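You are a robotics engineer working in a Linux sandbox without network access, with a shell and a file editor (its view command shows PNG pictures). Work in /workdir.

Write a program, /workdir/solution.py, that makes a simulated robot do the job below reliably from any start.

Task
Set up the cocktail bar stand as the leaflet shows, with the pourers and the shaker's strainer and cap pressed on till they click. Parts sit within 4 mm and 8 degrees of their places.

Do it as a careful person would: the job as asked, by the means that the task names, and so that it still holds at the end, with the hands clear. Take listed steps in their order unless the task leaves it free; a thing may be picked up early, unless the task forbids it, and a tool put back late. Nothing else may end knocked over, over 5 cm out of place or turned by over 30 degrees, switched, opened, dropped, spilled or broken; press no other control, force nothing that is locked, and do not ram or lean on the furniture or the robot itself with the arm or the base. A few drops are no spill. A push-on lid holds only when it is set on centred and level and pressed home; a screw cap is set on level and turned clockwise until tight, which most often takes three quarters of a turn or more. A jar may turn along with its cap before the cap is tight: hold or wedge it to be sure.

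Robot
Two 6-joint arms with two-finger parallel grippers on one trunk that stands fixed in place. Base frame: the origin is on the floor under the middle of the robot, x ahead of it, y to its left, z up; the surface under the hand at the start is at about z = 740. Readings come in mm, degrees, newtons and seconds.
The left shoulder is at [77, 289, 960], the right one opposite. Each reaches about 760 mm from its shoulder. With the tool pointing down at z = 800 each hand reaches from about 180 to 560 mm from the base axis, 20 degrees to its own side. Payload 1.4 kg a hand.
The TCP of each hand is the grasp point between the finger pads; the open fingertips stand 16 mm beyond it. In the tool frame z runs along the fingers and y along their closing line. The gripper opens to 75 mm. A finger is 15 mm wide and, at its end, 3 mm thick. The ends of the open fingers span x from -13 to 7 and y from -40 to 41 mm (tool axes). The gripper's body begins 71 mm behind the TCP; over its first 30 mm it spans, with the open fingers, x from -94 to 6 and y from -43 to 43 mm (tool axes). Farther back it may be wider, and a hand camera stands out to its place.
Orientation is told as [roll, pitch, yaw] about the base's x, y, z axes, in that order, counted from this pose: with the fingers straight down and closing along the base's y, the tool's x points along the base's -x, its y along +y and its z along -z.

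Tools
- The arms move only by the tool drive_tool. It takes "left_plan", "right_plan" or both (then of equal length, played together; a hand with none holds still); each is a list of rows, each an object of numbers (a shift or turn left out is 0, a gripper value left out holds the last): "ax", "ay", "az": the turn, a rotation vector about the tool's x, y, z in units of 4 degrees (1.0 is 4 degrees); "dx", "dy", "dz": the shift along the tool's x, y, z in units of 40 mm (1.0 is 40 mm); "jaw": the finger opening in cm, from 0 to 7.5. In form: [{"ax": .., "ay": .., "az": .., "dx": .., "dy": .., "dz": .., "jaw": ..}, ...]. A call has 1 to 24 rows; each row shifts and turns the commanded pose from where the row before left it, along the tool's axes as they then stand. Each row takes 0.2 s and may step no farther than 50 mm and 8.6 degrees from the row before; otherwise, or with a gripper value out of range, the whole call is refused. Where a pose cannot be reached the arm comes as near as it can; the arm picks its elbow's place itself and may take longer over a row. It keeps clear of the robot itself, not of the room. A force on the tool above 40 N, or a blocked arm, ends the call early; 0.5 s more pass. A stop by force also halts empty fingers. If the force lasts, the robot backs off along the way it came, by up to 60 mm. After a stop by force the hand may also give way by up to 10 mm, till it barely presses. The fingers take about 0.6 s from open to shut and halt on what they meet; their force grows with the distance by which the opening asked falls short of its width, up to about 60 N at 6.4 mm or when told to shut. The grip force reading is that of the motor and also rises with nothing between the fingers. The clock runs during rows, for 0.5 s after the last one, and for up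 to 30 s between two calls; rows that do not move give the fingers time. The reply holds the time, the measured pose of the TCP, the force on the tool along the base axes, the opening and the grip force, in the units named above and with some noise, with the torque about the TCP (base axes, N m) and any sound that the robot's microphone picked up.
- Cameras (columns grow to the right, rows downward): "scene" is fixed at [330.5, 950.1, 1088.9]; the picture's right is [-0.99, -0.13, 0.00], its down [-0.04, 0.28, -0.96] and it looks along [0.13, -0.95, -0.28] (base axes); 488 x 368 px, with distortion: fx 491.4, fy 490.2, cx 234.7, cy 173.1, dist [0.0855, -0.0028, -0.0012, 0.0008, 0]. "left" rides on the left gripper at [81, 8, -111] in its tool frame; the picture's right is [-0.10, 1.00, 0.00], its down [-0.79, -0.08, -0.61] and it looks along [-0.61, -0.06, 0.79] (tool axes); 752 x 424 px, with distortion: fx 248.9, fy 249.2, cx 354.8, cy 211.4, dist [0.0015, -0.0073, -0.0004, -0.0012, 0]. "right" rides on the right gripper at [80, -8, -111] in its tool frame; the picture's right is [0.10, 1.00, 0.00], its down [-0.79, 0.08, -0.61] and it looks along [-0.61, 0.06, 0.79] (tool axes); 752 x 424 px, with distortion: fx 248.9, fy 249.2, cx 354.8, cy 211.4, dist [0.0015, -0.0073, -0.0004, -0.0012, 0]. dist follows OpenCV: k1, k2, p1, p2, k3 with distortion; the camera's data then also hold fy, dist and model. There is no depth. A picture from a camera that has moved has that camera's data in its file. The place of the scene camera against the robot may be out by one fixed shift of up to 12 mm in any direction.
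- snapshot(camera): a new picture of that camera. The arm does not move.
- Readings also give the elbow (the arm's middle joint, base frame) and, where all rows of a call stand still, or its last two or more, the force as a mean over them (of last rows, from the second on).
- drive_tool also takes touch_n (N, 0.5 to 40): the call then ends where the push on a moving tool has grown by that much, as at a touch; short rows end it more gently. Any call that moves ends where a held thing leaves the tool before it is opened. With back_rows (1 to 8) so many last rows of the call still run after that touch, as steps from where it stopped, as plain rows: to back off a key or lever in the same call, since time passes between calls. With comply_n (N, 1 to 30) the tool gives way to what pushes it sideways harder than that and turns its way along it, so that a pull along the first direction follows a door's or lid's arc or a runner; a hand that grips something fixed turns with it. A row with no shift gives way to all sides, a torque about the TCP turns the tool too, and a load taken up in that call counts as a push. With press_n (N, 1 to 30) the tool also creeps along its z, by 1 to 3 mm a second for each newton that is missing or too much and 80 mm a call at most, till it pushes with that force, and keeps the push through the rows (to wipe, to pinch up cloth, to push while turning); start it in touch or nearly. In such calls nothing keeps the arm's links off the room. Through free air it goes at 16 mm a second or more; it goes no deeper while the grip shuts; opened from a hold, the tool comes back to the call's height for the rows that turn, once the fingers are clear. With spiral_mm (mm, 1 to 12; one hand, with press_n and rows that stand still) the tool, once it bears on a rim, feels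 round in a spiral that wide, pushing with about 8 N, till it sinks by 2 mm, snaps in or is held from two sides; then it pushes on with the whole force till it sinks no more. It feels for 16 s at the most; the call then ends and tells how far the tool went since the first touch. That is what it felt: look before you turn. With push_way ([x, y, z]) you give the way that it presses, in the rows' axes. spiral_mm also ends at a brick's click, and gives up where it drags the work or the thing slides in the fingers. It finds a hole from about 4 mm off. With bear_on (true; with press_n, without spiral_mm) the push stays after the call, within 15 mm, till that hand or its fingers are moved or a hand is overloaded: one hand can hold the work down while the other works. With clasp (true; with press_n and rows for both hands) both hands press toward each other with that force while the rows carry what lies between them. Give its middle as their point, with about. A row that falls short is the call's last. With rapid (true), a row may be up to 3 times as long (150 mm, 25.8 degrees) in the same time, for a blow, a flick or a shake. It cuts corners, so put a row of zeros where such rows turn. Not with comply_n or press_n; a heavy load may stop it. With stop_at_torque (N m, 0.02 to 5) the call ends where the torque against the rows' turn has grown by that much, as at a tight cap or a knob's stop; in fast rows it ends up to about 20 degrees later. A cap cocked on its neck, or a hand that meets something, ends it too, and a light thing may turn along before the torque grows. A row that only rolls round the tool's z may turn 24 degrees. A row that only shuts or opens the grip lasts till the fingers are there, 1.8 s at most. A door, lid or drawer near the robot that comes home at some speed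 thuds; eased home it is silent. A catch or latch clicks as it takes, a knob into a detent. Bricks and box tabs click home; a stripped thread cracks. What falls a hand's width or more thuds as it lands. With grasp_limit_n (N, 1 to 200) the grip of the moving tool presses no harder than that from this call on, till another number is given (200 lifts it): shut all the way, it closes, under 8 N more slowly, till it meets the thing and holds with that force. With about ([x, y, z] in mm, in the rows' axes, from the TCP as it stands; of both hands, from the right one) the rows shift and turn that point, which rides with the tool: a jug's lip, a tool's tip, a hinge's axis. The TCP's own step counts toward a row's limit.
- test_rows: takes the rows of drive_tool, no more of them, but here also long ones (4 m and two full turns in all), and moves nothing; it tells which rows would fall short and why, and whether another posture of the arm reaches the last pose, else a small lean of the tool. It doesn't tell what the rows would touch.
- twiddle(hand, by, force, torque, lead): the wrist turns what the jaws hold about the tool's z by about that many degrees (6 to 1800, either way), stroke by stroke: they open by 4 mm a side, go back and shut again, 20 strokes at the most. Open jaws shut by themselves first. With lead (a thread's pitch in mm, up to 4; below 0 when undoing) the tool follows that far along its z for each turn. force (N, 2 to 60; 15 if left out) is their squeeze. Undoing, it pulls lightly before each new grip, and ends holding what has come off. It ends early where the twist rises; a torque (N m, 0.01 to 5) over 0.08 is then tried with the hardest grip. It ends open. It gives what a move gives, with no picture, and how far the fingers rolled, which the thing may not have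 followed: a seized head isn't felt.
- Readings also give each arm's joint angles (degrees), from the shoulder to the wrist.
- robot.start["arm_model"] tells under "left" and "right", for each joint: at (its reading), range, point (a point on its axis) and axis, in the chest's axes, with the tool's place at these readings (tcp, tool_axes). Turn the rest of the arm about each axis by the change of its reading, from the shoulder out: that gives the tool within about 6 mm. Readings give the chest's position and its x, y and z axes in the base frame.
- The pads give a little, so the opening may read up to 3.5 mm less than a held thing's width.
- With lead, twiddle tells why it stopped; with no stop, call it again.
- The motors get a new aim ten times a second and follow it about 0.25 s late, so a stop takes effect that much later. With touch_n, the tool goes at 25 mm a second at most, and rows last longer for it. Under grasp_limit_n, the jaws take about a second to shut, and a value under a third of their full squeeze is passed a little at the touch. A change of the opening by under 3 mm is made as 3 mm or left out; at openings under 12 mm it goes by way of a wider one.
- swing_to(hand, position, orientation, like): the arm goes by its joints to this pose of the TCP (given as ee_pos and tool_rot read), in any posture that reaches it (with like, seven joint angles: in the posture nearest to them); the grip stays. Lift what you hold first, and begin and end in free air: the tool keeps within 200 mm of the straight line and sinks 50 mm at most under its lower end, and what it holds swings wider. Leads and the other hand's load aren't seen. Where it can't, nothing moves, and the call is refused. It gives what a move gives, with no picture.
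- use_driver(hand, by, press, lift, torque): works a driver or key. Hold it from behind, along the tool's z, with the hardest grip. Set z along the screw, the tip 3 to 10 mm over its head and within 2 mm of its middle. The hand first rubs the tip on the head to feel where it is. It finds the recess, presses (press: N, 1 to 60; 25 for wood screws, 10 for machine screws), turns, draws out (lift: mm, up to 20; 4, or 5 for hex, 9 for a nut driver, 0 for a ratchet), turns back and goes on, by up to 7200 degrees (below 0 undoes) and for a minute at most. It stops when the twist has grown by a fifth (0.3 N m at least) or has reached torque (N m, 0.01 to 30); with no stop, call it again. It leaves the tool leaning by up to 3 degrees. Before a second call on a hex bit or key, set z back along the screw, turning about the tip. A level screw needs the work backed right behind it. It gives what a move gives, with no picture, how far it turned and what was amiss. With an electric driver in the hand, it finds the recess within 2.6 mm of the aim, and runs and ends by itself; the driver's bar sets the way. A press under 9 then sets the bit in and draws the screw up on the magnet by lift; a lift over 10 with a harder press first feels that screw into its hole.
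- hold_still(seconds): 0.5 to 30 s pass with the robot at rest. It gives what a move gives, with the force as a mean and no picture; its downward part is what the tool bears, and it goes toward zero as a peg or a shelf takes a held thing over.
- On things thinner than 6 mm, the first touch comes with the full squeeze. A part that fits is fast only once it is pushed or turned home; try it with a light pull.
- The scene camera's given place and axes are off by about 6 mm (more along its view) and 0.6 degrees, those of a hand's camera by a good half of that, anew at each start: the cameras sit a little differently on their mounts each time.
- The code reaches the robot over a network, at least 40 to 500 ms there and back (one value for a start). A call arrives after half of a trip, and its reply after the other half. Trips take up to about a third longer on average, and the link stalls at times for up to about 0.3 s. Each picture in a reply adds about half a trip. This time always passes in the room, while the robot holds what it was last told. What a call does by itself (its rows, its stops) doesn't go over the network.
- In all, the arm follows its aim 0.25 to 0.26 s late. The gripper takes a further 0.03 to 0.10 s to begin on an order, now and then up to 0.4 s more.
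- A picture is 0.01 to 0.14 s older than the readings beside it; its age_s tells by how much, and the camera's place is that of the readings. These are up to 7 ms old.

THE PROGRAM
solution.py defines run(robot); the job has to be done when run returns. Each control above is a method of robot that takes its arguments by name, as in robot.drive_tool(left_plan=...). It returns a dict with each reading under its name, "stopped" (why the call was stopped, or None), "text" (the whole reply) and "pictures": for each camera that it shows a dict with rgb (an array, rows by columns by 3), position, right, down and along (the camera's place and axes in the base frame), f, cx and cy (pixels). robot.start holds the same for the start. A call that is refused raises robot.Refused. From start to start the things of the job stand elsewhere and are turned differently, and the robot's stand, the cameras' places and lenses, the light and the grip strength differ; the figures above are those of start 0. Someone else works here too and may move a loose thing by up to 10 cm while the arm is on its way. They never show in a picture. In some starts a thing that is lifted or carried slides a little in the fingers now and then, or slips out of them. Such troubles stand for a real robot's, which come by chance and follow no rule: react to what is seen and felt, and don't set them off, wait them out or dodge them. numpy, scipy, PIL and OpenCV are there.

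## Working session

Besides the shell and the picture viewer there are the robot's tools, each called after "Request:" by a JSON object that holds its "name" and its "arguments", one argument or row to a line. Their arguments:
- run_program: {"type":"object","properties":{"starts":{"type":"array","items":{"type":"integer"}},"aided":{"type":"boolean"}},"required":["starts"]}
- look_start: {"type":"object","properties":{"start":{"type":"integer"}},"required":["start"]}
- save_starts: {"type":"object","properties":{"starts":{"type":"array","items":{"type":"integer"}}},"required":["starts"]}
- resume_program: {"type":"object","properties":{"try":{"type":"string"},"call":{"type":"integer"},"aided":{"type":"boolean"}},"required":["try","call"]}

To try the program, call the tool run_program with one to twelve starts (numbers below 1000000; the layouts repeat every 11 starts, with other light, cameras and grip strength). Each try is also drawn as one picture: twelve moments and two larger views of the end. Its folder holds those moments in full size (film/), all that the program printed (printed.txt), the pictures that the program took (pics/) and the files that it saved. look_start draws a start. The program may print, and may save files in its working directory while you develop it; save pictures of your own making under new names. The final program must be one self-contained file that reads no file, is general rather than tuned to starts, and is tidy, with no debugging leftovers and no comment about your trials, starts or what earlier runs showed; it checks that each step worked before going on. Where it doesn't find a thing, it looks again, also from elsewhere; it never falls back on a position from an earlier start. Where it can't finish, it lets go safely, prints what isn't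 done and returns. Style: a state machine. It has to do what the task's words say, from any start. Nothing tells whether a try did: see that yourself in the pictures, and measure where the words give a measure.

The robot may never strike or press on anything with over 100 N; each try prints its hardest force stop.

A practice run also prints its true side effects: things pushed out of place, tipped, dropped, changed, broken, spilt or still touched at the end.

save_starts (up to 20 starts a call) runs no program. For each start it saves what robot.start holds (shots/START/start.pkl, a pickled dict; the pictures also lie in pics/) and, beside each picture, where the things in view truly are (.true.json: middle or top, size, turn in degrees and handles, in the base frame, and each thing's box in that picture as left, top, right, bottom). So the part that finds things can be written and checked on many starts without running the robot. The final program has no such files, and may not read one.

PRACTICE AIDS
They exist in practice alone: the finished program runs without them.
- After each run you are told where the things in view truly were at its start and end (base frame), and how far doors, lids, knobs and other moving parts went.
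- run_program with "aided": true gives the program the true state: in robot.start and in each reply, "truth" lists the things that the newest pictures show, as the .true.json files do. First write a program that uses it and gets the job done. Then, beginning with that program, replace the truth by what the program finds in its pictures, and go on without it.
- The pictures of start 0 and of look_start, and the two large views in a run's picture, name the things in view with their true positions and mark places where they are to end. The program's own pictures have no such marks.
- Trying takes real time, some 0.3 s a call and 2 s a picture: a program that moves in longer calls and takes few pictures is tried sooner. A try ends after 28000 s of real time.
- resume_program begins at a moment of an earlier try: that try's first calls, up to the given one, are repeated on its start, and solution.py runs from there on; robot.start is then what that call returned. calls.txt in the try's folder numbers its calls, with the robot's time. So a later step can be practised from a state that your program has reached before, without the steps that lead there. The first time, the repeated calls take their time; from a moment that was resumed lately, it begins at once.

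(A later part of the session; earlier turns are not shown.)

```bash
cd /workdir/dev; cat src/k_job.py src/h_plan.py
```

```text
# ---------------------------------------------------------------- the job

def side_grips(shape, height, leans, best=15, **options):
    return [side_grip(shape, height, lean, min(((lean - best) / 22) ** 2, 4), **options) for lean in leans]


def press_grips(shape, height, width, x=2.):
    """The fingertips closed to `width` just over a shoulder of the part, so that they bear on it. The part's axis meets them at `x`."""
    return [Grip(grip.held, width, grip.penalty) for grip in side_grips(shape, height, (0, 8, 16, 24, 32, 40), 8, pad=(x, 0., 16.))]


LOW_PAD = (-1., 0., 10.)
LEANS = (-20, -10, 0, 10, 20, 30, 40, 47)
GRIP_HEIGHTS = {BOTTLE: 42, JAR: 42, TIN: 84, JIGGER: 46, STRAINER: 40, CAP: 14, MUDDLER: 129, STIRRER: 141, PICK: 80}
GRIPS = {BOTTLE: side_grips(BOTTLE, 42, LEANS),
         JAR: side_grips(JAR, 42, LEANS),
         TIN: side_grips(TIN, 84, (*LEANS, 53)),
         JIGGER: side_grips(JIGGER, 46, LEANS),
         STRAINER: side_grips(STRAINER, 40, LEANS, pad=LOW_PAD),
         CAP: side_grips(CAP, 14, LEANS, pad=LOW_PAD),
         MUDDLER: side_grips(MUDDLER, 129, (*LEANS, 35)),
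         STIRRER: side_grips(STIRRER, 141, (0, 10, 20, 26, 32)) + side_grips(STIRRER, 72, (62, 68), pad=(-1., 0., 4.)),
         PICK: side_grips(PICK, 80, LEANS[2:], spare=7),
         POURER: side_grips(POURER, 19, (62, 70, 78), best=66, pad=(-3., 0., 10.), spare=8)
         + side_grips(POURER, 17.2, (90, 105, 120, 135), best=100, pad=LOW_PAD, spare=8)
         + side_grips(POURER, 17.2, (-90, -75, -60, -45), best=-80, pad=LOW_PAD, spare=8)
         + [end_grip(POURER, sign, 20) for sign in (1, -1)]}
FALLEN_GRIPS = {shape: side_grips(shape, height, (54, 61, 68), best=54, pad=LOW_PAD) for shape, height in GRIP_HEIGHTS.items()}
FALLEN_GRIPS[STIRRER] += side_grips(STIRRER, 72, (61, 68), best=64, pad=(-1., 0., 11.5))
# For a part that stays in its seat, to press it home or to turn it.
SEATED_GRIPS = {**GRIPS, POURER: press_grips(POURER, 32.5, 5), STRAINER: press_grips(STRAINER, 34, 28), CAP: press_grips(CAP, 24, 0, 7.5)}


def usual_grips(part):
    return GRIPS[part.kind.shape] + FALLEN_GRIPS.get(part.kind.shape, []) * part.body.lies


def nearest_pose(grip, body, axes):
    """Of the poses that hold `body` by this grip, the one that is turned least from `axes`."""
    spin = body.axes.T @ axes @ grip.held.axes
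    return grip.poses(body, turn(np.arctan2(spin[1, 0] - spin[0, 1], spin[0, 0] + spin[1, 1]) * UP))


class Entry:
    """How a foot gets past a rim: it is set down tilted and `short` of the middle, drawn on to `drag`, and righted.

    It is drawn with `pull` newtons and pushed down with `push`. Later tries aim off by multiples of `stride`.
    The part is in once it has sunk by the share `enough` of the socket's depth.
    """

    def __init__(self, tilt, short, drag, pull, push, stride, enough=.5):
        self.tilt, self.short, self.drag, self.pull, self.push, self.stride = np.radians(tilt), short, drag, pull, push, stride
        self.enough = enough

    def path(self, held, axes, mouth, way):
        """The tool's poses from the touch on the rim onward, and the foot's force in each."""
        rows = np.cumsum([0, 5, 3 + int(self.tilt / .05), 2])
        keys = [(-self.short, 0, self.tilt, 0, .3), (self.drag, -1, self.tilt, 1, .3), (self.drag, -4, 0, .6, 1), (0, -6, 0, 0, 1)]
        ahead, height, tilt, pull, push = (np.interp(np.arange(rows[-1] + 1), rows, key)[:, None] for key in np.array(keys).T)
        axes = turn(tilt * np.cross(UP, way)) @ axes
        return mouth + ahead * way + height * UP - axes @ held.foot, axes, pull * self.pull * way - push * self.push * UP


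WELL, COVER = Entry(8, 3, 6, 1.2, 4, 3), Entry(8, -3, -6, -.6, 3, 3)
CORK, PIN = Entry(20, 3, 3.5, .4, 2.5, 3.5, .36), Entry(0, 0, 0, 0, 1, 1.5)


class Step:
    """One part to seat: in a hole of the stand, or on the part of an earlier step. `depth` is how far it sinks."""

    def __init__(self, name, kind, entry, depth, base=None):
        self.name, self.kind, self.entry, self.depth, self.base = name, KINDS[kind], entry, depth, base


STEPS = {step.name: step for step in (
    *(Step(colour, colour, WELL, 14) for colour in ('orange', 'green', 'red')),
    *(Step(f'{colour} pourer', 'pourer', CORK, 11.5, colour) for colour in ('orange', 'green', 'red')),
    Step('tin', 'tin', WELL, 12), Step('strainer', 'strainer', COVER, 9, 'tin'), Step('cap', 'cap', COVER, 11.5, 'strainer'),
    Step('jigger', 'jigger', WELL, 10), Step('jar', 'jar', WELL, 12),
    Step('stirrer', 'stirrer', PIN, 27), Step('muddler', 'muddler', WELL, 22),
    *(Step(hole, 'pick', PIN, 26) for hole in PICK_HOLES))}


def stack_on(name):
    """The names of a step and of those whose parts ride on its part."""
    return [name] + [above for step in STEPS.values() if step.base == name for above in stack_on(step.name)]


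def seat_of(world, step):
    if step.base:
        rim = (world.seated(step.base) or seat_of(world, STEPS[step.base])).body
    elif step.entry is PIN:
        inner = STAND_HOLES[step.name][2]
        outer = inner + COLLAR_WIDTH
        rim = Body(Shape([(0, outer), (COLLAR_HEIGHT, outer)], [(COLLAR_HEIGHT, outer), (COLLAR_HEIGHT, inner)]),
                   world.stand.hole(step.name))
    else:
        rim = None
    mouth = rim.at(rim.shape.length) if rim else world.stand.hole(step.name)
    return Spot(Body(step.kind.shape, mouth - step.depth * UP, UP, -world.stand.axes[:, 0]), step.depth, rim)


def table_spots(world, part, upright, lying):
    """Places on the bare table, near the arms and away from its edges, where a part can be put down."""
    kind, solids = part.kind, world.solids(part)
    x, y, _ = world.stand.origin
    cells = world.free_cells(((x - 205, x + 20), (y - 440, y + 441)), 20) * [1, 1, 0]
    room = np.min([solid.distance(cells + (TABLE + 15) * UP) for solid in solids], axis=0) - kind.shape.radius
    reach = np.array([norm((cells - arm_base(side))[:, :2]) for side in SIGN])
    poses = [kind.resting(False, TABLE)] * upright + [kind.resting(True, TABLE, yaw) for yaw in np.arange(12 * lying) * np.pi / 6]
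    bodies = []
    for off in (np.abs(reach[0] - 330), np.abs(reach[1] - 330), reach.max(0) - 330):
        worth = np.minimum(room, 90) - .4 * off - 1000 * (room < 30)
        for _ in range(2):
            cell = cells[worth.argmax()]
            worth -= 100 * (norm(cells - cell) < 90)
            bodies += [pose.moved(shift=cell) for pose in poses]
    return [Spot(body) for body in bodies if min(solid.distance(body.balls()[:, :3]).min() for solid in solids) > 15]


def routes(world, step, part, staged):
    """The direct way of a part to its seat, or the ways that may put it down in between for a new grip."""
    shape, solids = part.kind.shape, world.obstacles(part)
    grips, spots = usual_grips(part), [seat_of(world, step)]
    if staged:
        spots += table_spots(world, part, shape.stands, part.body.lies)
        grips += fetching_grips(world.arms, part, solids)
        if shape is PICK:
            spots += [seat_of(world, STEPS[hole]) for hole in PICK_HOLES if hole != step.name and not world.seated(hole)]
    return Route(world.arms, grips, spots, solids)


def pick_cost(world, part, solids):
    """The cost of the easiest way to take a part from among these solids."""
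    return min(least_cost(world.arms, grip, part, solids) for grip in usual_grips(part) + fetching_grips(world.arms, part, solids))


def walled_in(world, part):
    """Whether the parts that go on the stand before this one will make it much harder to pick up."""
    if world.stand.distance(part.body.middle) > 170:
        return False
    earlier = itertools.takewhile(lambda step: step.kind is not part.kind, STEPS.values())
    now = world.obstacles(part)
    later = now + [seat_of(world, step).body for step in earlier]
    return pick_cost(world, part, later) > pick_cost(world, part, now) + 4


def in_the_way(world, part):
    """The loose parts that make this one much harder to pick up, and that can be stood elsewhere."""
    solids = world.obstacles(part)
    cost = pick_cost(world, part, solids)
    return [other for other in world.parts
            if other is not part and not other.seat and other.kind.shape.stands and other.body.distance(part.body.middle) < 130
            and pick_cost(world, part, [solid for solid in solids if solid is not other.body]) < cost - 15]


# ---------------------------------------------------------------- choosing how to hold a part

SPINS = turn(np.radians(np.arange(0, 360, 10))[:, None] * UP)


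class Grip:
    """A way to hold a part: the part in the tool's frame, its width between the pads, and a penalty.

    A rough grip is good enough to fetch the part, but not to seat it.
    """

    def __init__(self, held, width, penalty, spare=9., rough=False):
        self.held, self.width, self.penalty, self.rough = held, width, penalty, rough
        self.opening = min(width + 2 * spare, 75)
        self.balls = hand_balls(self.opening, width)

    def holding(self, held):
        """The same grip, with the part as it has come to sit in it."""
        return Grip(held, self.width, 0., (self.opening - self.width) / 2, self.rough)

    def poses(self, body, spins=SPINS):
        """The tool's poses that hold `body` so, for each spin about the body's axis."""
        axes = body.axes @ spins @ self.held.axes.T
        return body.foot - axes @ self.held.foot, axes


def side_grip(shape, height, lean, penalty, pad=(-3., 0., 7.), spare=9.):
    """The pads on the part's sides at `height`, the fingers leaning by `lean` degrees from its axis."""
    down = np.array([np.sin(np.radians(lean)), 0, np.cos(np.radians(lean))])
    width = 2 * shape.radius_at(height + np.arange(-8, 9)).max()
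    return Grip(Body(shape, pad + height * down, -down, np.cross([0, 1, 0], down)), width, penalty, spare)


def end_grip(shape, sign, penalty):
    """The pads on the two ends of a short part."""
    axis = np.array([0., sign, 0.])
    return Grip(Body(shape, [0, 0, 10.5] - axis * shape.length / 2, axis, (1, 0, 0)), shape.length, penalty)


def rough_grips(kind):
    """Grips all along a lying part, each with the fingers' lowest corner just over the floor."""
    shape, finger = kind.shape, np.mgrid[-40:FINGER_FRONT + .1:.5, 0:1, -20:16.1:.5].reshape(3, -1).T
    finger = finger[finger[:, 0] >= finger_back(finger[:, 2])]
    for height in np.arange(0, shape.length, max(shape.length / 16, 2.5)):
        for lean in (*range(-144, -35, 18), *range(36, 145, 18)):
            up = np.sign(lean) * turn([0, np.radians(lean), 0])[:, 0]
            over = finger @ up - (finger @ up).min() - min(kind.resting(True, 0).at(height)[2] - .5, 7)
            held = side_grip(shape, height, lean, 0, finger[np.abs(over) < .5].mean(0)).held
            covered = (finger - held.foot) @ held.axis + np.array([[0], [-2.5], [2.5]])
            widths = 2 * np.sqrt((np.interp(covered, *shape.profile.T, 0, 0) ** 2 - over ** 2).clip(.01)).max(1)
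            penalty = 6 + 20 / widths[0] + ((abs(lean) - 90) / 30) ** 2 + ((height - .6 * shape.length) / 25) ** 2
            grip = Grip(held, widths[0], penalty, 8., True)
            balls = hand_balls(grip.opening)
            if np.ptp(widths) < 3 and (held.distance(balls[:, :3]) - balls[:, 3]).min() > 3:
                yield grip


class Spot:
    """Where a part is or may be put. In a socket it sinks by `depth`; `rim` is the socket's body, if it has one."""

    def __init__(self, body, depth=0, rim=None):
        self.body, self.depth, self.rim = body, depth, rim
        self.rise = depth + 19 if depth else 14


def present_spot(part):
    spot = Spot(part.body)
    if not part.body.lies and max(part.body.foot[2], part.kind.floor) > TABLE + 2:
        spot.rise = 34
    return spot


def hover_height(body, grip, axes):
    """How far the open hand must rise from its grip to be above the part."""
    top = (body.at([0, body.shape.length])[:, 2] + body.shape.radius * norm(body.axis[:2])).max()
    return np.maximum(top - (body.foot - axes @ grip.held.foot)[..., 2] + 28, 30)


def awkwardness(arm, tcp, axes, rise, balls, solids):
    """For each tool pose, how awkward it is to come down to it from `rise` higher; infinite where the arm can't."""
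    tcp, axes = tcp + np.array([0, .35, 1])[:, None, None] * rise * UP, np.array([axes] * 3)
    joints = arm.joints_for(tcp, axes)
    room = joint_room(joints).min(0)
    good = (room > -.3) & (axes[0, :, 2, 2] < -.15)
    costs = np.full(len(good), np.inf)
    if good.any():
        gap, height = clearance(solids, arm.side, joints[:, good].reshape(-1, 6), tcp[:, good].reshape(-1, 3),
                                axes[:, good].reshape(-1, 3, 3), balls)
        gap, height = gap.reshape(3, -1).min(0), height.reshape(3, -1).min(0)
        posture = (joints[0, good, 4] / 1.) ** 2 + (joints[0, good, 5] / 1.8) ** 2 + 30 * axes[0, good, 2, 1] ** 2
        tightness = 14 / gap.clip(2) + 4 * (2 - gap).clip(0) + 2 * (2 - height).clip(0) + 6 * (-height).clip(0)
        stretch = 12 / room[good].clip(1.5) + 6 * (1.5 - room[good]).clip(0)
        costs[good] = np.where((gap > -6) & (height > -3.5), stretch + tightness + posture, np.inf)
    return costs


def foot_out_of_sight(arm, grip):
    """The cost of holding a part so that its foot is near the picture's border or beyond."""
    eye, axes = arm.calibration.mount[arm.side]
    _, low, ahead = (grip.held.foot - eye) @ axes
    return max(np.degrees(np.arctan2(abs(low) - grip.held.shape.profile[0, 1], ahead)) - 32, 0) ** 2 / 2


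def stance_costs(arm, grip, spot, solids):
    """For each spin, the cost of taking or leaving a part at a spot."""
    tcp, axes = grip.poses(spot.body)
    rise = np.maximum(hover_height(spot.body, grip, axes), spot.rise)[:, None]
    costs = awkwardness(arm, tcp, axes, rise, grip.balls, solids) + grip.penalty / 2
    if spot.depth and grip.rough:
        costs[:] = np.inf
    good = np.isfinite(costs)
    if good.any():
        # The spot should be in the camera's sight; a socket is best seen from the front.
        if spot.depth:
            marks = spot.body.at(spot.depth + 3) + (spot.body.shape.profile[0, 1] + 3) * heading(np.arange(4) * np.pi / 2)
        else:
            marks = spot.body.at(np.array([.4, .9]) * spot.body.shape.length) + 6 * UP
        eyes = tcp[good] + (spot.rise if spot.depth else rise[good]) * UP + axes[good] @ arm.calibration.mount[arm.side][0]
        hidden = hidden_by(solids, np.repeat(eyes, len(marks), axis=0), np.tile(marks, (len(eyes), 1)))
        costs[good] += 8 * hidden.reshape(len(eyes), -1).mean(1)
        if spot.depth:
            costs[good] += 2 - 2 * unit((eyes - spot.body.foot)[:, :2]) @ spot.body.front[:2] + foot_out_of_sight(arm, grip)
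    return costs


def fingertip_grips(arm, body, solids):
    """A grip at any slant on the collar of a lying pourer, for fetching it out of a tight corner."""
    collar, balls = body.at(17.5), hand_balls(37, 20)

    def costs(axes, depth):
        skew = np.degrees(np.arcsin(np.abs(axes[..., 1] @ body.axis).clip(0, 1)))
        penalty = 3 + (skew / 14) ** 2 + (depth - 10.5) ** 2 / 2 + 1000 * (skew > 50)
        return awkwardness(arm, collar - depth[:, None] * axes[..., 2], axes, 40, balls, solids) + penalty, penalty, skew

    axes = turn(RNG.normal(0, .3, (6000, 1)) * heading(RNG.uniform(0, 7, 6000))) @ tool_axes(
        np.arctan2(*(collar - arm_base(arm.side))[1::-1]) + RNG.uniform(-2.2, 2.2, 6000), RNG.uniform(-.3, .9, 6000))
    depth = RNG.uniform(10.5, 13, 6000)
    for spread in (.08, .04, .02):
        best = np.argsort(costs(axes, depth)[0])[:8]
        axes = np.vstack([axes[best], turn(RNG.normal(0, spread, (400, 3))) @ np.repeat(axes[best], 50, axis=0)])
        depth = np.r_[depth[best], np.repeat(depth[best], 50) + RNG.normal(0, .4, 400)].clip(10, 13)
    cost, penalty, skew = costs(axes, depth)
    return [Grip(body.seen_from(collar - depth[k] * axes[k, :, 2], axes[k]), 20 + .15 * skew[k], 2 * penalty[k], 8.5 - .075 * skew[k])
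            for k in np.argsort(cost)[:1] if cost[k] < 1000]


def least_cost(arms, grip, part, solids):
    return min(stance_costs(arm, grip, present_spot(part), solids).min() for arm in arms)


def fetching_grips(arms, part, solids):
    """More grips for a part that lies awkwardly: the few rough ones that are easiest there."""
    grips = sorted(rough_grips(part.kind) if part.body.lies else [], key=lambda grip: least_cost(arms, grip, part, solids))[:4]
    if part.kind.shape is POURER:
        grips += [grip for arm in arms for grip in fingertip_grips(arm, part.body, solids)]
    return grips


class Route:
    """The cheapest chain of picks and puts that gets a part to its seat, by way of spare spots if need be."""

    STEP = 8.

    def __init__(self, arms, grips, spots, solids):
        """The first spot is the seat. A bottle that doesn't face as the seat's body does has to be turned there."""
        self.ways = [(arm, grip) for arm in arms for grip in grips]
        self.spots, self.solids = spots, solids
        self.costs = np.array([self.table(spot) for spot in spots])
        turns = np.arange(len(SPINS))
        self.plus, self.minus = (turns[:, None] + turns) % len(turns), (turns[:, None] - turns) % len(turns)
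        # to_go[spot, k]: the cost from a part at that spot with its front at spin k; in_hand[way, k] likewise.
        self.to_go = np.full((len(spots), len(turns)), np.inf)
        self.to_go[0] = (spots[0].body.shape is BOTTLE) * (turns > 0) * (12 + 2 * np.minimum(turns, len(turns) - turns))
        for _ in range(4):
            self.in_hand = self.onward()
            self.to_go[1:] = self.STEP + (self.costs[1:, :, None] + self.in_hand[:, self.minus]).min((1, 3))

    def stop_short(self):
        """Go only as far as a spare spot for now."""
        self.to_go[0] = np.inf
        self.in_hand = self.onward()
        return self

    def onward(self):
        return (self.costs[:, :, None] + self.to_go[:, None, self.plus]).min((0, 3))

    def table(self, spot):
        return np.array([stance_costs(arm, grip, spot, self.solids) for arm, grip in self.ways])

    def first_pick(self, spot, noise, failed):
        """Cost, arm, grip and spin for taking the part where it is. Tool axes like those that have `failed` are shunned."""
        costs = self.table(spot) + self.in_hand[:, self.minus[0]]
        axes = np.array([grip.poses(spot.body)[1] for _, grip in self.ways])
        repeats = sum((axes * other).sum((2, 3)) > 2.8 for other in failed)
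        way, spin = np.unravel_index((costs + 2 * repeats ** 2 + noise * RNG.random(costs.shape)).argmin(), costs.shape)
        return costs[way, spin], *self.ways[way], SPINS[spin]

    def next_put(self, arm, grip, noise):
        """Cost, spot and spin for a part that is held by `grip`, whose front is the part's."""
        costs = np.array([stance_costs(arm, grip, spot, self.solids) for spot in self.spots]) + self.to_go
        spot, spin = np.unravel_index((costs + noise * RNG.random(costs.shape)).argmin(), costs.shape)
        return costs[spot, spin], self.spots[spot], SPINS[spin]
```

```bash
cd /workdir/dev; cat src/i_world.py src/j_handle.py src/g_room.py
```

```text
# ---------------------------------------------------------------- what the robot knows of the table

# Tool poses of the left arm (x, y, z, yaw, lean), high above all parts; the right arm's are their mirror images.
PARK = (230, 540, 990, 20, 10)
FIRST_LOOKS = [(420, 520, 960, -20, 12), (560, 230, 965, -25, 25), (440, 300, 950, -75, 0), (440, 120, 960, -10, 12),
               (400, 40, 960, 45, 20), (270, 60, 970, -20, 0), (330, 200, 990, -20, 35), (280, 300, 950, -60, -10)]
OPEN_HAND = hand_balls(75)


def own_pose(side, x, y, z, yaw, lean):
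    return np.array([x, SIGN[side] * y, z], float), tool_axes(SIGN[side] * np.radians(yaw), np.radians(lean))


class Part:
    """A part that has been found. `seat` names the step whose place it has taken, and `done` says that it needs no more."""

    def __init__(self, kind, body):
        self.kind, self.body, self.seat, self.done = kind, body, None, False


class World:
    def __init__(self, robot):
        self.stand = Board(STAND_SIZE, STAND_HOLES, STAND_RINGS)
        self.calibration = Calibration(robot.start, self.stand)
        self.arms = [Arm(robot, side, self.calibration) for side in SIGN]
        self.fixtures, self.parts, self.lost, self.strayed, self.lenses = [], [], [], set(), {}
        self.rack = self.leaflet = self.active = self.area = None

    def solids(self, but=None):
        return self.fixtures + [part.body for part in self.parts if part is not but]

    def seated(self, name):
        return next((part for part in self.parts if part.seat == name), None)

    def obstacles(self, but=None):
        return self.solids(but) + [PLATFORM, TRUNK, *ARM_POSTS]

    def clicks(self):
        return sum(arm.clicks for arm in self.arms)

    def use(self, arm):
        """Only one arm is over the table at a time."""
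        if self.active not in (None, arm):
            self.park()
        self.active = arm

    def park(self):
        self.travel(self.active, *own_pose(self.active.side, *PARK), jaw=75)

    def travel(self, arm, tcp, axes, part=None, held=None, jaw=None):
        """Go to a pose by a clear way. `held` is `part` in the tool's frame."""
        self.use(arm)
        if arm.rows > 100:
            with contextlib.suppress(arm.robot.Refused):
                arm.rest()
        balls = hand_balls(min(arm.opening, jaw or 75))
        if held is not None:
            balls = np.vstack([balls, held.balls()])
        solids = self.obstacles(part)
        rise = self.safe_rise(arm, tcp, axes, solids, balls)
        corners = find_path(arm, arm.joints_for(tcp + rise * UP, axes), solids, balls, held)
        arm.follow(corners, 40 if held is None else 24, jaw)
        if rise:
            arm.feel_down(tcp, axes)

    def safe_rise(self, arm, tcp, axes, solids, balls):
        """How far over a pose the hand is clear of any part that may have been put there meanwhile, as far as the arm reaches."""
        if self.stand.under(tcp) or norm((tcp - arm.pose[0])[:2]) < 40:
            return 0
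        rises = np.arange(0, max(TABLE + TIN.length + 16 - (tcp + balls[:, :3] @ axes.T)[:, 2].min(), 1), 8)
        tcp, axes = tcp + rises[:, None] * UP, np.array([axes] * len(rises))
        joints = arm.joints_for(tcp, axes)
        room = np.minimum(joint_room(joints), clearance(solids, arm.side, joints, tcp, axes, balls)[0])
        return rises[np.minimum.accumulate(room) > min(room[0], 3) - .5].max(initial=0)

    # ------------------------------------------------------------ looking

    def fit_stand(self, view, but=None, held=None):
        """How the stand, with the parts that are seated on it, lies in a view."""
        riders = [part.body for part in self.parts if part.seat and part is not but]
        others = [solid for solid in self.solids(but)[1:] if solid not in riders]
        if held is not None:
            others.append(held.carried(*self.calibration.tool(view.side, view.joints)))
        return self.calibration.fit_stand(view, riders, others)

    def move_stand(self, x, y, yaw):
        origin, axes = self.stand.origin, self.stand.axes
        self.stand.put(x, y, yaw)
        for part in self.parts:
            if part.seat:
                part.body = part.body.moved(self.stand.axes @ axes.T, self.stand.origin - origin, origin)

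    def follow_stand(self, views, but=None, held=None):
        """Move the stand, with its parts, if the views show it clearly better elsewhere. Tells whether they do."""
        def fits():
            return np.array([np.r_[twist, found] for twist, _, found in (self.fit_stand(view, but, held) for view in views)])

        origin, level, yaw = self.stand.origin, self.stand.origin[2], self.stand.yaw
        before, grid = fits()[:, 6].mean(), floor_grid([(middle - 300, middle + 300) for middle in origin[:2]])
        self.move_stand(*place_board(Board(STAND_SIZE, STAND_HOLES, STAND_RINGS), grid, overhead(views, grid, [(level, None)])[level, None],
                                     norm((grid - origin)[..., :2]) < 120, yaw + np.radians(np.arange(-21, 22, 1.5))))
        rough = fits()
        twist = np.average(rough[:, :6], axis=0, weights=rough[:, 6] ** 3 + 1e-9)
        self.move_stand(*(self.stand.origin + twist[3:])[:2], self.stand.yaw + twist[2])
        moved = fits()[:, 6].mean() > max(1.2 * before + .06, .24) and norm(self.stand.origin - origin) + 150 * abs(self.stand.yaw - yaw) > 6
        say('    follow stand', moved, round(before, 2), fits()[:, 6].mean().round(2), self.stand.origin - origin, round(57.3 * (self.stand.yaw - yaw), 1))  #dbg
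        if not moved:
            self.move_stand(*origin[:2], yaw)
        return moved

    def viewpoints(self, targets, count, earlier=(), distances=(190, 280), height=30, sides=None):
        """Arms and tool poses that together show the target points best, given the earlier views."""
        choices = []
        for arm in self.arms:
            aim = targets[RNG.integers(len(targets), size=1500)]
            yaw = np.arctan2(*(aim - arm_base(arm.side)).T[1::-1]) + RNG.uniform(-1.9, 1.9, len(aim))
            axes = tool_axes(yaw, RNG.uniform(-.2, .8, len(aim)))
            eye = aim - RNG.uniform(*distances, (len(aim), 1)) * (axes @ unit(np.array([-.27, 0, 1])))
            place, mount = self.calibration.mount[arm.side]
            tcp = eye - axes @ place
            joints = arm.joints_for(tcp, axes)
            good = np.flatnonzero((joint_room(joints) > 4) & (tcp[:, 2] > TABLE + height) & (sides is None or sides(eye)))[:250]
            gaps, heights = clearance(self.obstacles(), arm.side, joints[good], tcp[good], axes[good], OPEN_HAND)
            good = good[(gaps > 30) & (heights > height)]
            good = good[~hidden_by(self.solids(), eye[good], aim[good] + 32 * unit(eye - aim)[good])]
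            for k in good:
                lens = self.lenses[arm.side]
                lens.eye, lens.axes = eye[k], axes[k] @ mount
                choices.append((arm, tcp[k], axes[k], eye[k], view_weight(lens, targets)))
        if not choices:
            return []
        eyes, weights = np.array([choice[3] for choice in choices]), np.array([choice[4] for choice in choices])
        cover = sum((view_weight(view, targets) for view in earlier), np.full(len(targets), .5))
        worth, chosen = np.array([1 + .2 * (choice[0] is self.active) for choice in choices]), []
        for _ in range(count):
            best = (worth * (1 / cover - 1 / (cover + weights)).sum(1)).argmax()
            chosen.append(choices[best][:3])
            cover = cover + weights[best]
            worth *= np.minimum(norm(eyes - eyes[best]) / 120, 1)
        return sorted(chosen, key=lambda choice: (choice[0] is not self.active, choice[0].side, choice[1][1] * -SIGN[choice[0].side]))

    def look_at(self, targets, count, **options):
        views = []
        for arm, tcp, axes in self.viewpoints(targets, count, **options):
            with contextlib.suppress(OutOfReach):
                self.travel(arm, tcp, axes, jaw=75)
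                views.append(arm.look())
        return views

    def calibrate(self, views):
        """Learn from each view that shows the stand, beginning with those that show it best."""
        def shown(view):
            points = self.stand.edges(view.eye)[0]
            return (view.shows(points) / norm(points - view.eye)).sum()

        rest = sorted(views, key=shown, reverse=True)
        for _ in range(2):
            for view in list(rest):
                self.calibration.pose_view(view)
                twist, information, found = self.fit_stand(view)
                if found > .4:
                    self.calibration.add(view, twist, information)
                    self.calibration.update(3 if len(self.calibration.sightings[view.side]) < 3 else 1)
                    rest.remove(view)
                view.cache.clear()
        self.calibration.update()
        for view in views:
            self.calibration.pose_view(view)

    def survey(self, scatter):
        """Learn the arms' errors, and find the stand, the rack, the leaflet and the parts."""
        views = []
        self.use(self.arms[1])
        for arm in self.arms:
            arm.rest()
        for arm in self.arms:
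            for pose in FIRST_LOOKS + scatter * RNG.uniform(-1, 1, np.shape(FIRST_LOOKS)) * [1, 2, 0, .5, .2]:
                self.travel(arm, *own_pose(arm.side, *pose), jaw=75)
                views.append(arm.look())
            self.calibration.fit_mount(views[-len(FIRST_LOOKS):])
            for view in views[-len(FIRST_LOOKS):]:
                view.mask_hand(*self.calibration.mount[arm.side])
                self.calibration.pose_view(view)
            self.lenses[arm.side] = copy.copy(views[-1])
        self.calibration.guess_stand(views)
        self.calibrate(views)
        if min(map(len, self.calibration.sightings.values())) < 3:
            raise Trouble('the stand was not found')
        self.rack, self.leaflet = find_rack(views, self.stand), find_leaflet(views, self.stand)
        self.fixtures = [self.stand, self.rack, self.leaflet, *find_bystanders(views, self.stand)]
        x, y, _ = self.stand.origin
        self.area = (x - 330, 800), (y - 620, y + 620)
        more = self.look_at(self.free_cells(self.area, 24), 14, earlier=views, distances=(280, 350), height=165)
        self.calibrate(more)
        self.find([Posture(kind, kind.lies) for kind in KINDS.values()], views + more, self.area, 1.5, .33)
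        self.lost = [(kind, None) for kind in KINDS.values() if self.missing(kind)]

    def lose(self, part):
        """The part is not where it was thought to be."""
        self.parts.remove(part)
        self.lost.append((part.kind, part.body.middle))
        self.strayed.add(part.kind)

    def could_be_at(self, place):
        """The loose parts that may have been moved from the table to this place."""
        return [part for part in self.parts if not part.seat and part.kind.floor == TABLE
                and not part.body.lies and norm((part.body.middle - place)[:2]) < 170]

    def search(self, kind, near):
        """Look for a missing part, however it rests: near where it last was, and then all over the table."""
        areas, views, missing = [(self.area, 14, .33)], [], self.missing(kind)
        if near is not None:
            areas[:0] = [(near[:2, None] + [-reach, reach], count, proof) for reach, count, proof in ((130, 5, .72), (270, 7, .6))]
        postures = [Posture(kind, lying, board, .9 if kind in self.strayed else .4)
                    for board in (None, self.stand, self.rack) for lying in (False, True)
                    if lying or kind.shape.stands or not (board or kind.lies)]
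        for area, count, proof in areas:
            cells = self.free_cells(area, 24)
            if len(cells) and self.missing(kind) >= max(missing, 1):
                height = 165 if kind.floor > TABLE else 110
                views += self.look_at(cells, count, earlier=views, distances=(height + 90, height + 170), height=height)
                for view in views[-count:]: keep(view, 'search_' + kind.name, area=area)  #dbg
                self.find(postures, views, area, np.inf, proof)

    def free_cells(self, area, step):
        """Points just over the table in front of the leaflet."""
        cells = np.mgrid[slice(*area[0], step), slice(*area[1], step), TABLE + 15:TABLE + 16].reshape(3, -1).T
        reach = np.min([norm(cells - arm_base(side)) for side in SIGN], axis=0)
        return cells[(reach < 740) & (self.leaflet.local(cells)[:, 2] > 10 - 200 * (np.abs(self.leaflet.local(cells)[:, 1]) > 220))]

    def missing(self, kind):
        return kind.count - sum(part.kind is kind for part in self.parts)

    def has_room(self, kind, body, overlap=3):
        """Whether a part can be there without being inside something else. The leaflet's pale border mimics a lying stirrer."""
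        balls, (_, sideways, ahead) = body.balls()[:, :3], self.leaflet.local(body.middle)
        solids = [solid for solid in self.solids() if body.lies or kind.floor == TABLE or solid is not self.rack]
        return ((ahead > 28 * (kind.shape is STIRRER) or abs(sideways) > 220) and balls[:, 2].min() > TABLE - 12
                and all(solid.distance(balls).min() > -overlap and body.distance(solid.middle) > 0 for solid in solids))

    def look_closely(self, kind, body):
        views, heights = [], np.linspace(0, kind.shape.length, 3) if body.lies else kind.heights[-1:]
        for distances in ((180, 270), (260, 400)):
            if len(views) < 3:
                views += self.look_at(body.at(heights), 3 - len(views), distances=distances, height=110)
        return views

    def find(self, postures, views, area, trusted, proof):
        """Add the missing parts that the views show. One that scores less than `trusted` must score `proof` in close views."""
        candidates, refuted = find_parts(views, postures, area, self.solids()), []
        while candidates:
            score, kind, body = candidates.pop(0)
            if score < .35 or not self.missing(kind) or refuted.count(kind) > 2 or not self.has_room(kind, body):
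                continue
            say('  candidate', kind.name, body.middle, body.axis, round(score, 2), truth(kind, body))  #dbg
            if score < trusted:
                rivals = [other for other in candidates if other[1] is kind and norm(other[2].middle - body.middle) < kind.shape.length / 2 + 10]
                candidates = [other for other in candidates if not any(other is rival for rival in rivals)]
                close = self.look_closely(kind, body)
                bodies = [body] + [other[2] for other in rivals[:8] if other[0] > .6 * score and self.has_room(*other[1:])]
                bodies += other_ways(body) if body.lies and not kind.lies else []
                score, body = max((confirm(close, kind, body, self.solids()) for body in bodies), key=lambda fit: fit[0])
                say('  confirmed', round(score, 2), body.middle, body.axis, truth(kind, body))  #dbg
            if score > proof and self.has_room(kind, body, 12 if score > .72 else 3):
                self.parts.append(Part(kind, find_label(views, body, self.solids()) if kind.shape is BOTTLE else body))
            else:
                refuted.append(kind)


# ---------------------------------------------------------------- close looks

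PADS = np.array([-3., 0., 7.])


def spot_check(world, part, view, slack):
    """The resting part as a close view shows it; None unless it is there within `slack` mm."""
    height, spread = part.kind.heights[-1], resting_spread(part.body)
    ray = unit(part.body.at(height) - view.eye)
    # A level view cannot tell how far off the part is.
    spread[3:5, 3:5] -= spread[3, 3] * np.outer(ray[:2], ray[:2]) * np.clip(.95 - 4 * ray[2] ** 2, 0, 1)
    seen, _, found = sight(view, part.kind, part.body, world.solids(part), spread)
    return seen if found and norm(seen.at(height) - part.body.at(height)) < slack else None


def from_hand(arm, view):
    """The same picture, posed in the tool's frame."""
    view = view.like(view.rgb)
    view.eye, view.axes = arm.calibration.mount[arm.side]
    return view


def refit_held(world, part, held, view, proof):
    """Where a part sits in the hand, in the tool's frame.

    It is taken to have swung between the pads if that fits much better, and to have slid if that fits `proof` times as well.
    """
    arm, solids = world.active, world.solids(part)
    own, (tcp, axes) = from_hand(arm, view), arm.calibration.tool(arm.side, view.joints)
    masked = copy.copy(own)
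    masked.free, masked.cache = view.free, {}

    def hidden(points):
        return behind_hand(view.opening, own.eye, points) | hidden_by(solids, view.eye, tcp + points @ axes.T)

    def fit(start, spread, doubt):
        body, _, found = fit_body(own, start, spread, PADS, hidden)
        return found * (.15 + max(masked.colour_fill(body, part.kind.colour, 1), 0)) / doubt, body

    down = np.r_[0, 0, 0, unit(-axes[2] * [1, 0, 1])]
    loose, hinged = (spread_along(np.eye(3), [.015, swing, .015], [shift, .5, shift]) for swing, shift in ((.02, 1.8), (.04, .6)))
    fits = [fit(held, loose, 1)] + [fit(held.moved(turn([0, swing, 0]), 0, PADS), hinged, 1.7) for swing in (-.2, -.1, .1, .2)]
    if proof:
        fits += [fit(held.moved(shift=slide * down[3:]), loose + 4 * np.outer(down, down), proof) for slide in range(-15, 36, 5) if slide]
    best = int(np.argmax([fit[0] for fit in fits]))  #dbg
    say('    in hand', round(fits[0][0], 3), *(['SWUNG' if best < 5 else 'SLID', round(fits[best][0], 3)] if best else []))  #dbg
    return max(fits, key=lambda fit: fit[0])[1]


def tip_stations(world, arm, part, held, axes):
    """Three places of the TCP, apart from each other, where the camera sees a held pin's tip against the bare stand."""
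    stand, eye = world.stand, axes @ arm.calibration.mount[arm.side][0]
    rays = unit(held.at([0, -8, 12, 24]) @ axes.T - eye)
    along, back = np.mgrid[-150:151:10, 40:101:15].reshape(2, -1, 1)
    tcp = stand.origin - 62 * stand.axes[:, 0] + along * stand.axes[:, 1] - back * rays[0] - axes @ held.foot
    axes = np.array([axes] * len(tcp))
    joints = arm.joints_for(tcp, axes)
    good = joint_room(joints) > 1.5
    tcp, back, eyes = tcp[good], back[good, 0], tcp[good] + eye
    gaps, _ = clearance(world.obstacles(part), arm.side, joints[good], tcp, axes[good], np.vstack([hand_balls(arm.opening), held.balls()]))
    grounds = eyes[:, None] + rays * ((stand.origin[2] - eyes[:, 2:]) / rays[:, 2])[..., None]
    clutter = hidden_by(world.solids(part)[1:], np.repeat(eyes, len(rays), axis=0), grounds.reshape(-1, 3), 8).reshape(-1, len(rays))
    costs = (clutter | ~stand.under(grounds)).sum(1) + (18 - gaps).clip(0) - back / 60 + norm(tcp - arm.pose[0]) / 120
    stations = []
    while len(stations) < 3 and (costs < 12).any():
        stations.append(tcp[costs.argmin()])
        costs = costs + 99 * (norm(grounds[:, 0] - grounds[costs.argmin(), 0]) < 9)
    return sorted(stations, key=lambda station: station[1])


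def refit_tip(arm, held, views):
    """A held pin, moved to where its rod ends: the rod shows bright against the dark stand, and nothing does beyond it.

    A pin that is held by its head swings readily between the pads; one that is held by its rod hardly does.
    """
    eye, length = arm.calibration.mount[arm.side][0], (PADS - held.foot) @ held.axis
    head, width = held.at(length), held.shape.radius_at(20) + 1.4
    side = unit(np.cross(held.axis, eye - head))
    lengthwise, sideways, swing = (12, 6, 8) if length > .75 * held.shape.length else (5, 1.5, 1.5)
    heights, offsets = np.mgrid[-50:46:.5, -12:12:.2]
    places = held.at(heights) + (offsets * (1 - heights / length))[..., None] * side

    def ridge(view):
        left, middle, right = (cv2.blur(np.log(sample(view.contrast(), view.project(places + shift * side))[..., 0] + .05), (5, 3))
                               for shift in (-width, 0, width))
        return ((middle - np.maximum(left, right)) / .15).clip(-.33, 1)

    total = np.cumsum(np.median([ridge(from_hand(arm, view)) for view in views], axis=0), axis=0)
    ends = np.arange(16, len(total) - 44)
    beyond = cv2.dilate(total[ends] - total[ends - 16], np.ones((1, 41), np.uint8))
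    score = .4 * (total[ends + 44] - total[ends]) / 44 + (total[ends + 16] - total[ends] - beyond) / 16
    score -= .12 * np.hypot(heights[ends] / lengthwise, offsets[ends] / sideways)
    row, column = np.unravel_index(score.argmax(), score.shape)
    say('    tip score', round(score.max(), 2))  #dbg
    if score.max() < .55:
        return held
    tips = eye + np.arange(100, 330, .1)[:, None] * unit(places[ends[row], column] - eye)
    tip = tips[np.hypot(norm(tips - head) - length, norm(tips - held.foot) / swing).argmin()]
    return Body(held.shape, tip, unit(head - tip), held.front)


def sight_label(world, part):
    """The bottle, facing as close views of its label's edges show."""
    body = part.body
    outs = heading(np.array([-LABEL_REACH, LABEL_REACH])) @ body.axes.T

    def sides(eyes):
        toward = unit(eyes - body.middle)
        return (toward @ outs.T).max(1) > .8 * np.sqrt(1 - (toward @ body.axis) ** 2).clip(.55)

    views = world.look_at(body.at(LABEL_HEIGHTS.mean()) + body.shape.radius * outs, 2, distances=(170, 260), height=70, sides=sides)
    for view in views:
        seen = spot_check(world, part, view, 10) or body
        view.eye = view.eye + body.middle - seen.middle
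        say('    label view', ang(find_label([view], body, world.solids(part), 4).axes @ body.axes.T))  #dbg
    return find_label(views, body, world.solids(part), 4) if views else body


def find_place(world, part, spot, held, view):
    """The body that the held part will be in its socket, where this view shows that."""
    twist, _, found = world.fit_stand(view, part, held)
    shift = (twist[3:] + np.cross(twist[:3], spot.body.foot - world.stand.origin)) * (found > .15)
    say('    stand', shift, round(found, 2))  #dbg
    if found < .3 and world.follow_stand([view], part, held):
        raise Trouble('the stand has been moved')
    if spot.rim:
        rim = spot.rim.moved(shift=shift)
        others = [held.carried(*world.calibration.tool(view.side, view.joints))]
        others += [solid for solid in world.solids(part) if solid is not spot.rim]
        top = rim.at(rim.shape.length)
        seen, _, found = fit_body(view, rim, spread_along(np.eye(3), [.005] * 3, [1.2, 1.2, .2]), top,
                                  lambda points: hidden_by(others, view.eye, points), (2, 1.2))
        say('    rim', seen.at(rim.shape.length) - top, round(found, 2))  #dbg
        shift = shift + (seen.at(rim.shape.length) - top) * (found > .2)
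    return spot.body.moved(shift=shift)


def square_up(world, view):
    """Pose a view anew, so that it shows the stand in its known place."""
    twist, _, found = world.fit_stand(view)
    if found > .2:
        back = turn(-twist[:3])
        view.eye, view.axes = world.stand.origin + back @ (view.eye - world.stand.origin - twist[3:]), back @ view.axes
    return found > .2


# ---------------------------------------------------------------- keeping clear

# The robot's own body, with the margin that the robot keeps from it.
PLATFORM = Board((400, 862, 92), {}).put(-28, 0, 0, floor=777)
ARM_POSTS = [Body(Shape([(0, 65), (290, 65)]), arm_base(side) - 105 * UP) for side in SIGN]
TRUNK = Body(Shape([(0, 130), (600, 130)]), [-120, 0, 800])
FAR = 40.


def clearance(solids, side, joints, tcp, axes, balls):
    """For each pose, the least distance (up to FAR) from the hand's balls to the solids, and to the table."""
    links = forward(side, joints)[2][:, 1:]
    centres = np.concatenate([tcp[:, None] + balls[:, :3] @ axes.transpose(0, 2, 1), links], 1)
    radii = np.r_[balls[:, 3], 48, 42]
    gaps = np.full(len(tcp), FAR)
    for solid in solids:
        pose, ball = np.nonzero(((centres - solid.middle) ** 2).sum(-1) < (solid.reach + FAR + radii) ** 2)
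        np.minimum.at(gaps, pose, solid.distance(centres[pose, ball]) - radii[ball])
    return gaps, (centres[..., 2] - radii).min(1) - TABLE


def find_path(arm, goal, solids, balls, held=None):
    """Corners of a joint path that keeps clear, with a margin that grows away from its ends."""
    if not joint_room(goal) > -1:
        raise OutOfReach(f'a place is out of the {arm.side} arm\'s reach')
    ends = np.array([arm.read, goal])
    end_tcp, end_axes = arm.tool(ends)
    end_gaps, end_heights = clearance(solids, arm.side, ends, end_tcp, end_axes, balls)
    cruise = np.clip(end_heights.min() - 5, 115, 165)

    def cost(paths):
        share = np.linspace(0, 1, 36 // (paths.shape[1] - 1) + 1)[1:, None]
        joints = (paths[:, :-1, None] * (1 - share) + paths[:, 1:, None] * share).reshape(-1, 6)
        tcp, axes = arm.tool(joints)
        gaps, heights = clearance(solids, arm.side, joints, tcp, axes, balls)
        away = tcp[:, None] - end_tcp
        short = ((end_gaps - 1 + .25 * norm(away)).min(1).clip(None, 30) - gaps).clip(0)
        # Away from its ends a path also clears a part that may have been moved since it was seen.
        short += .4 * ((end_heights - 2 + .8 * norm(away[..., :2])).min(1).clip(None, cruise) - heights).clip(0)
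        if held is not None:
            short += 100 * ((end_axes @ held.axis)[:, 2].min() - .1 - (axes @ held.axis)[:, 2]).clip(0)
        short = short.reshape(len(paths), -1)
        return short.max(1) + short.mean(1), norm(np.diff(paths, axis=1) * [1, 1, 1, .5, .5, .3]).sum(1)

    best, (least, _) = ends, cost(ends[None])
    least = least[0]
    mean, spread = np.array([[0, 0, 60., 0]] * 2), np.array([[40, 40, 50, .15]] * 2)
    for _ in range(6):
        if least < 1:
            break
        offsets = mean + spread * RNG.normal(size=(50, 2, 4))
        axes = turn((offsets[..., 3:] * end_axes[:, :, 1]).reshape(-1, 3)).reshape(-1, 2, 3, 3) @ end_axes
        corners = arm.joints_for(end_tcp + offsets[..., :3], axes)
        good = joint_room(corners).min(1) > 2
        if not good.any():
            mean, spread = .7 * mean, 1.2 * spread
            continue
        paths = np.array([[ends[0], *pair, ends[1]] for pair in corners[good]])
        short, length = cost(paths)
        order = np.argsort(short + length)
        if short[order[0]] < least:
            best, least = paths[order[0]], short[order[0]]
        mean = offsets[good][order[:5]].mean(0)
    if least > 12:
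        raise OutOfReach(f'no clear way for the {arm.side} arm')
    return best[1:]
```

```bash
cd /workdir; grep -n "green pourer\|SLID\|held\|closed\|at grip" runs/048_start201/printed.txt | sed -n 1,200p | cut -c1-200 | awk -F: '$1>170 && $1<420' | head -90
```

```text
192:  at grip [ 1.9 -2.6  1.4] [-0.6 -0.3  0.3]
193:  closed 18.5 19.6
197:   held [ 0.3 -0.2 -1.3] [-0.   0.3  0.2] T[-6, 3, 0] z[756.0, 776.0] tilt90 yaw91.0
202:   held [-0.2  0.1  0.1] [ 0.1  0.1 -0.2] T[-8, 1, 1] z[871.0, 916.0] tilt1 yaw126.0
208:   held [-0.6 -0.1  0.6] [ 0.   0.7 -0.1] T[-10, 2, 0] z[844.0, 889.0] tilt0 yaw125.0
214:   held [-0.3 -0.1  0.4] [ 0.   0.5 -0.1] T[-10, 3, -1] z[844.0, 889.0] tilt1 yaw125.0
228:  at grip [-1.6  0.2 -0.2] [0.1 0.9 0.4]
229:  closed 4.8 5
248:green pourer cost 29.6 right axis [-1.  -0.  -0.2] at [ 625.  -447.2  749.2]
253:  at grip [-1.3  0.1  1.6] [0.4 0.4 0.2]
254:  closed 18.5 19.6
258:   held [-0.  -0.1 -0.3] [ 0.   0.2 -0.1] T[-5, 6, 4] z[762.0, 783.0] tilt90 yaw-19.0
263:   held [-0.5  0.   0.8] [ 0.   0.3 -0.1] T[-8, 2, 0] z[868.0, 914.0] tilt0 yaw-130.0
268:   held [ 1.2 -0.1 -4.1] [ 0.  11.7 -0. ] T[-9, 2, 0] z[839.0, 885.0] tilt1 yaw-131.0
275:   held [0. 0. 0.] [0. 0. 0.] T[-9, 2, 1] z[855.0, 905.0] tilt13 yaw-131.0
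282:    in hand 0.0 SLID 0.011
283:   held [34.5  0.3 -1. ] [-0.   0.1  0.2] T[-8, 2, 40] z[867.0, 916.0] tilt13 yaw-131.0
288:   held [-1.   2.  -0.8] [-0.1  0.4  1.3] T[-4, 5, 37] z[851.0, 899.0] tilt7 yaw-131.0
294:   held [-0.2  0.4 -0.1] [-0.   0.   0.3] T[-5, 4, 38] z[850.0, 898.0] tilt8 yaw-131.0
300:    in hand 0.011 SLID 0.017
301:   held [27.7 -0.8  2.7] [ 0.  -0.5 -0.5] T[-7, 6, 64] z[899.0, 946.0] tilt7 yaw-131.0
307:   held [ 7.7 -0.5  1.4] [ 0.  -0.2 -0.2] T[-7, 4, 71] z[873.0, 920.0] tilt8 yaw-131.0
313:   held [-3.4  2.2 -3.7] [-0.1  0.9  1.2] T[-3, 6, 69] z[885.0, 933.0] tilt8 yaw-132.0
320:    in hand 0.007 SLID 0.01
321:   held [ 9.3  3.3 -0.6] [-0.1  0.3  1.8] T[0, 5, 74] z[930.0, 977.0] tilt8 yaw-132.0
327:   held [-2.1 -3.6  0.9] [ 0.1 -0.1 -1.9] T[-5, 6, 72] z[890.0, 938.0] tilt9 yaw-130.0
333:   held [-2.2 -0.4 -0.4] [ 0.   0.1 -0.2] T[-5, 6, 70] z[883.0, 931.0] tilt8 yaw-131.0
340:   held [ 4.   2.7 -1.8] [-0.1  0.6  1.6] T[-3, 6, 72] z[931.0, 979.0] tilt8 yaw-131.0
346:   held [-2.1 -0.4 18.4] [  0.  -11.6  -0.2] T[-5, 62, 22] z[838.0, 883.0] tilt0 yaw124.0
352:   held [ 3.4  0.6 -0.2] [-0.1  0.3  0.3] T[-3, 8, 74] z[877.0, 924.0] tilt4 yaw-131.0
359:    in hand 0.01 SLID 0.023
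360:   held [10.  -0.   3.6] [ 0.  -0.2 -0. ] T[2, 79, -15] z[838.0, 883.0] tilt0 yaw124.0
366:   held [ 2.1  0.2 -0.5] [-0.   0.2  0.1] T[-5, 7, 85] z[896.0, 942.0] tilt3 yaw-131.0
372:   held [-8.9 -5.1 25.4] [  0.9 -14.7  -2.3] T[-9, 63, 20] z[838.0, 883.0] tilt0 yaw124.0
379:    in hand 0.008 SLID 0.011
380:   held [31.1 -1.3  6.7] [ 0.2  0.2 -0.5] T[-11, 64, 7] z[838.0, 883.0] tilt0 yaw124.0
385:   held [-16.3   4.4  27.4] [ -0.9 -13.7   1.5] T[-14, 50, 22] z[838.0, 883.0] tilt0 yaw124.0
391:   held [-0.2  1.9 -0.2] [-0.5 -0.1  0.6] T[5, 77, 23] z[838.0, 883.0] tilt0 yaw124.0
396:TROUBLE green pourer: the part does not go in
399:    in hand 0.017 SLID 0.018
400:   held [-7.8 -3.5 -9.6] [ 0.9  0.5 -1.3] T[0, 16, 95] z[996.0, 1047.0] tilt32 yaw-133.0
405:   held [ 4.1  1.7 -2.7] [-0.4  1.3  0.6] T[-6, 68, -26] z[838.0, 883.0] tilt0 yaw124.0
410:   held [ 5.6  4.3 -3.8] [-1.   1.7  1.6] T[8, 84, 21] z[838.0, 883.0] tilt0 yaw124.0
416:   held [ 3.8 -0.2 -1.9] [ 0.   1.1 -0.1] T[6, 81, 22] z[838.0, 883.0] tilt0 yaw124.0
```

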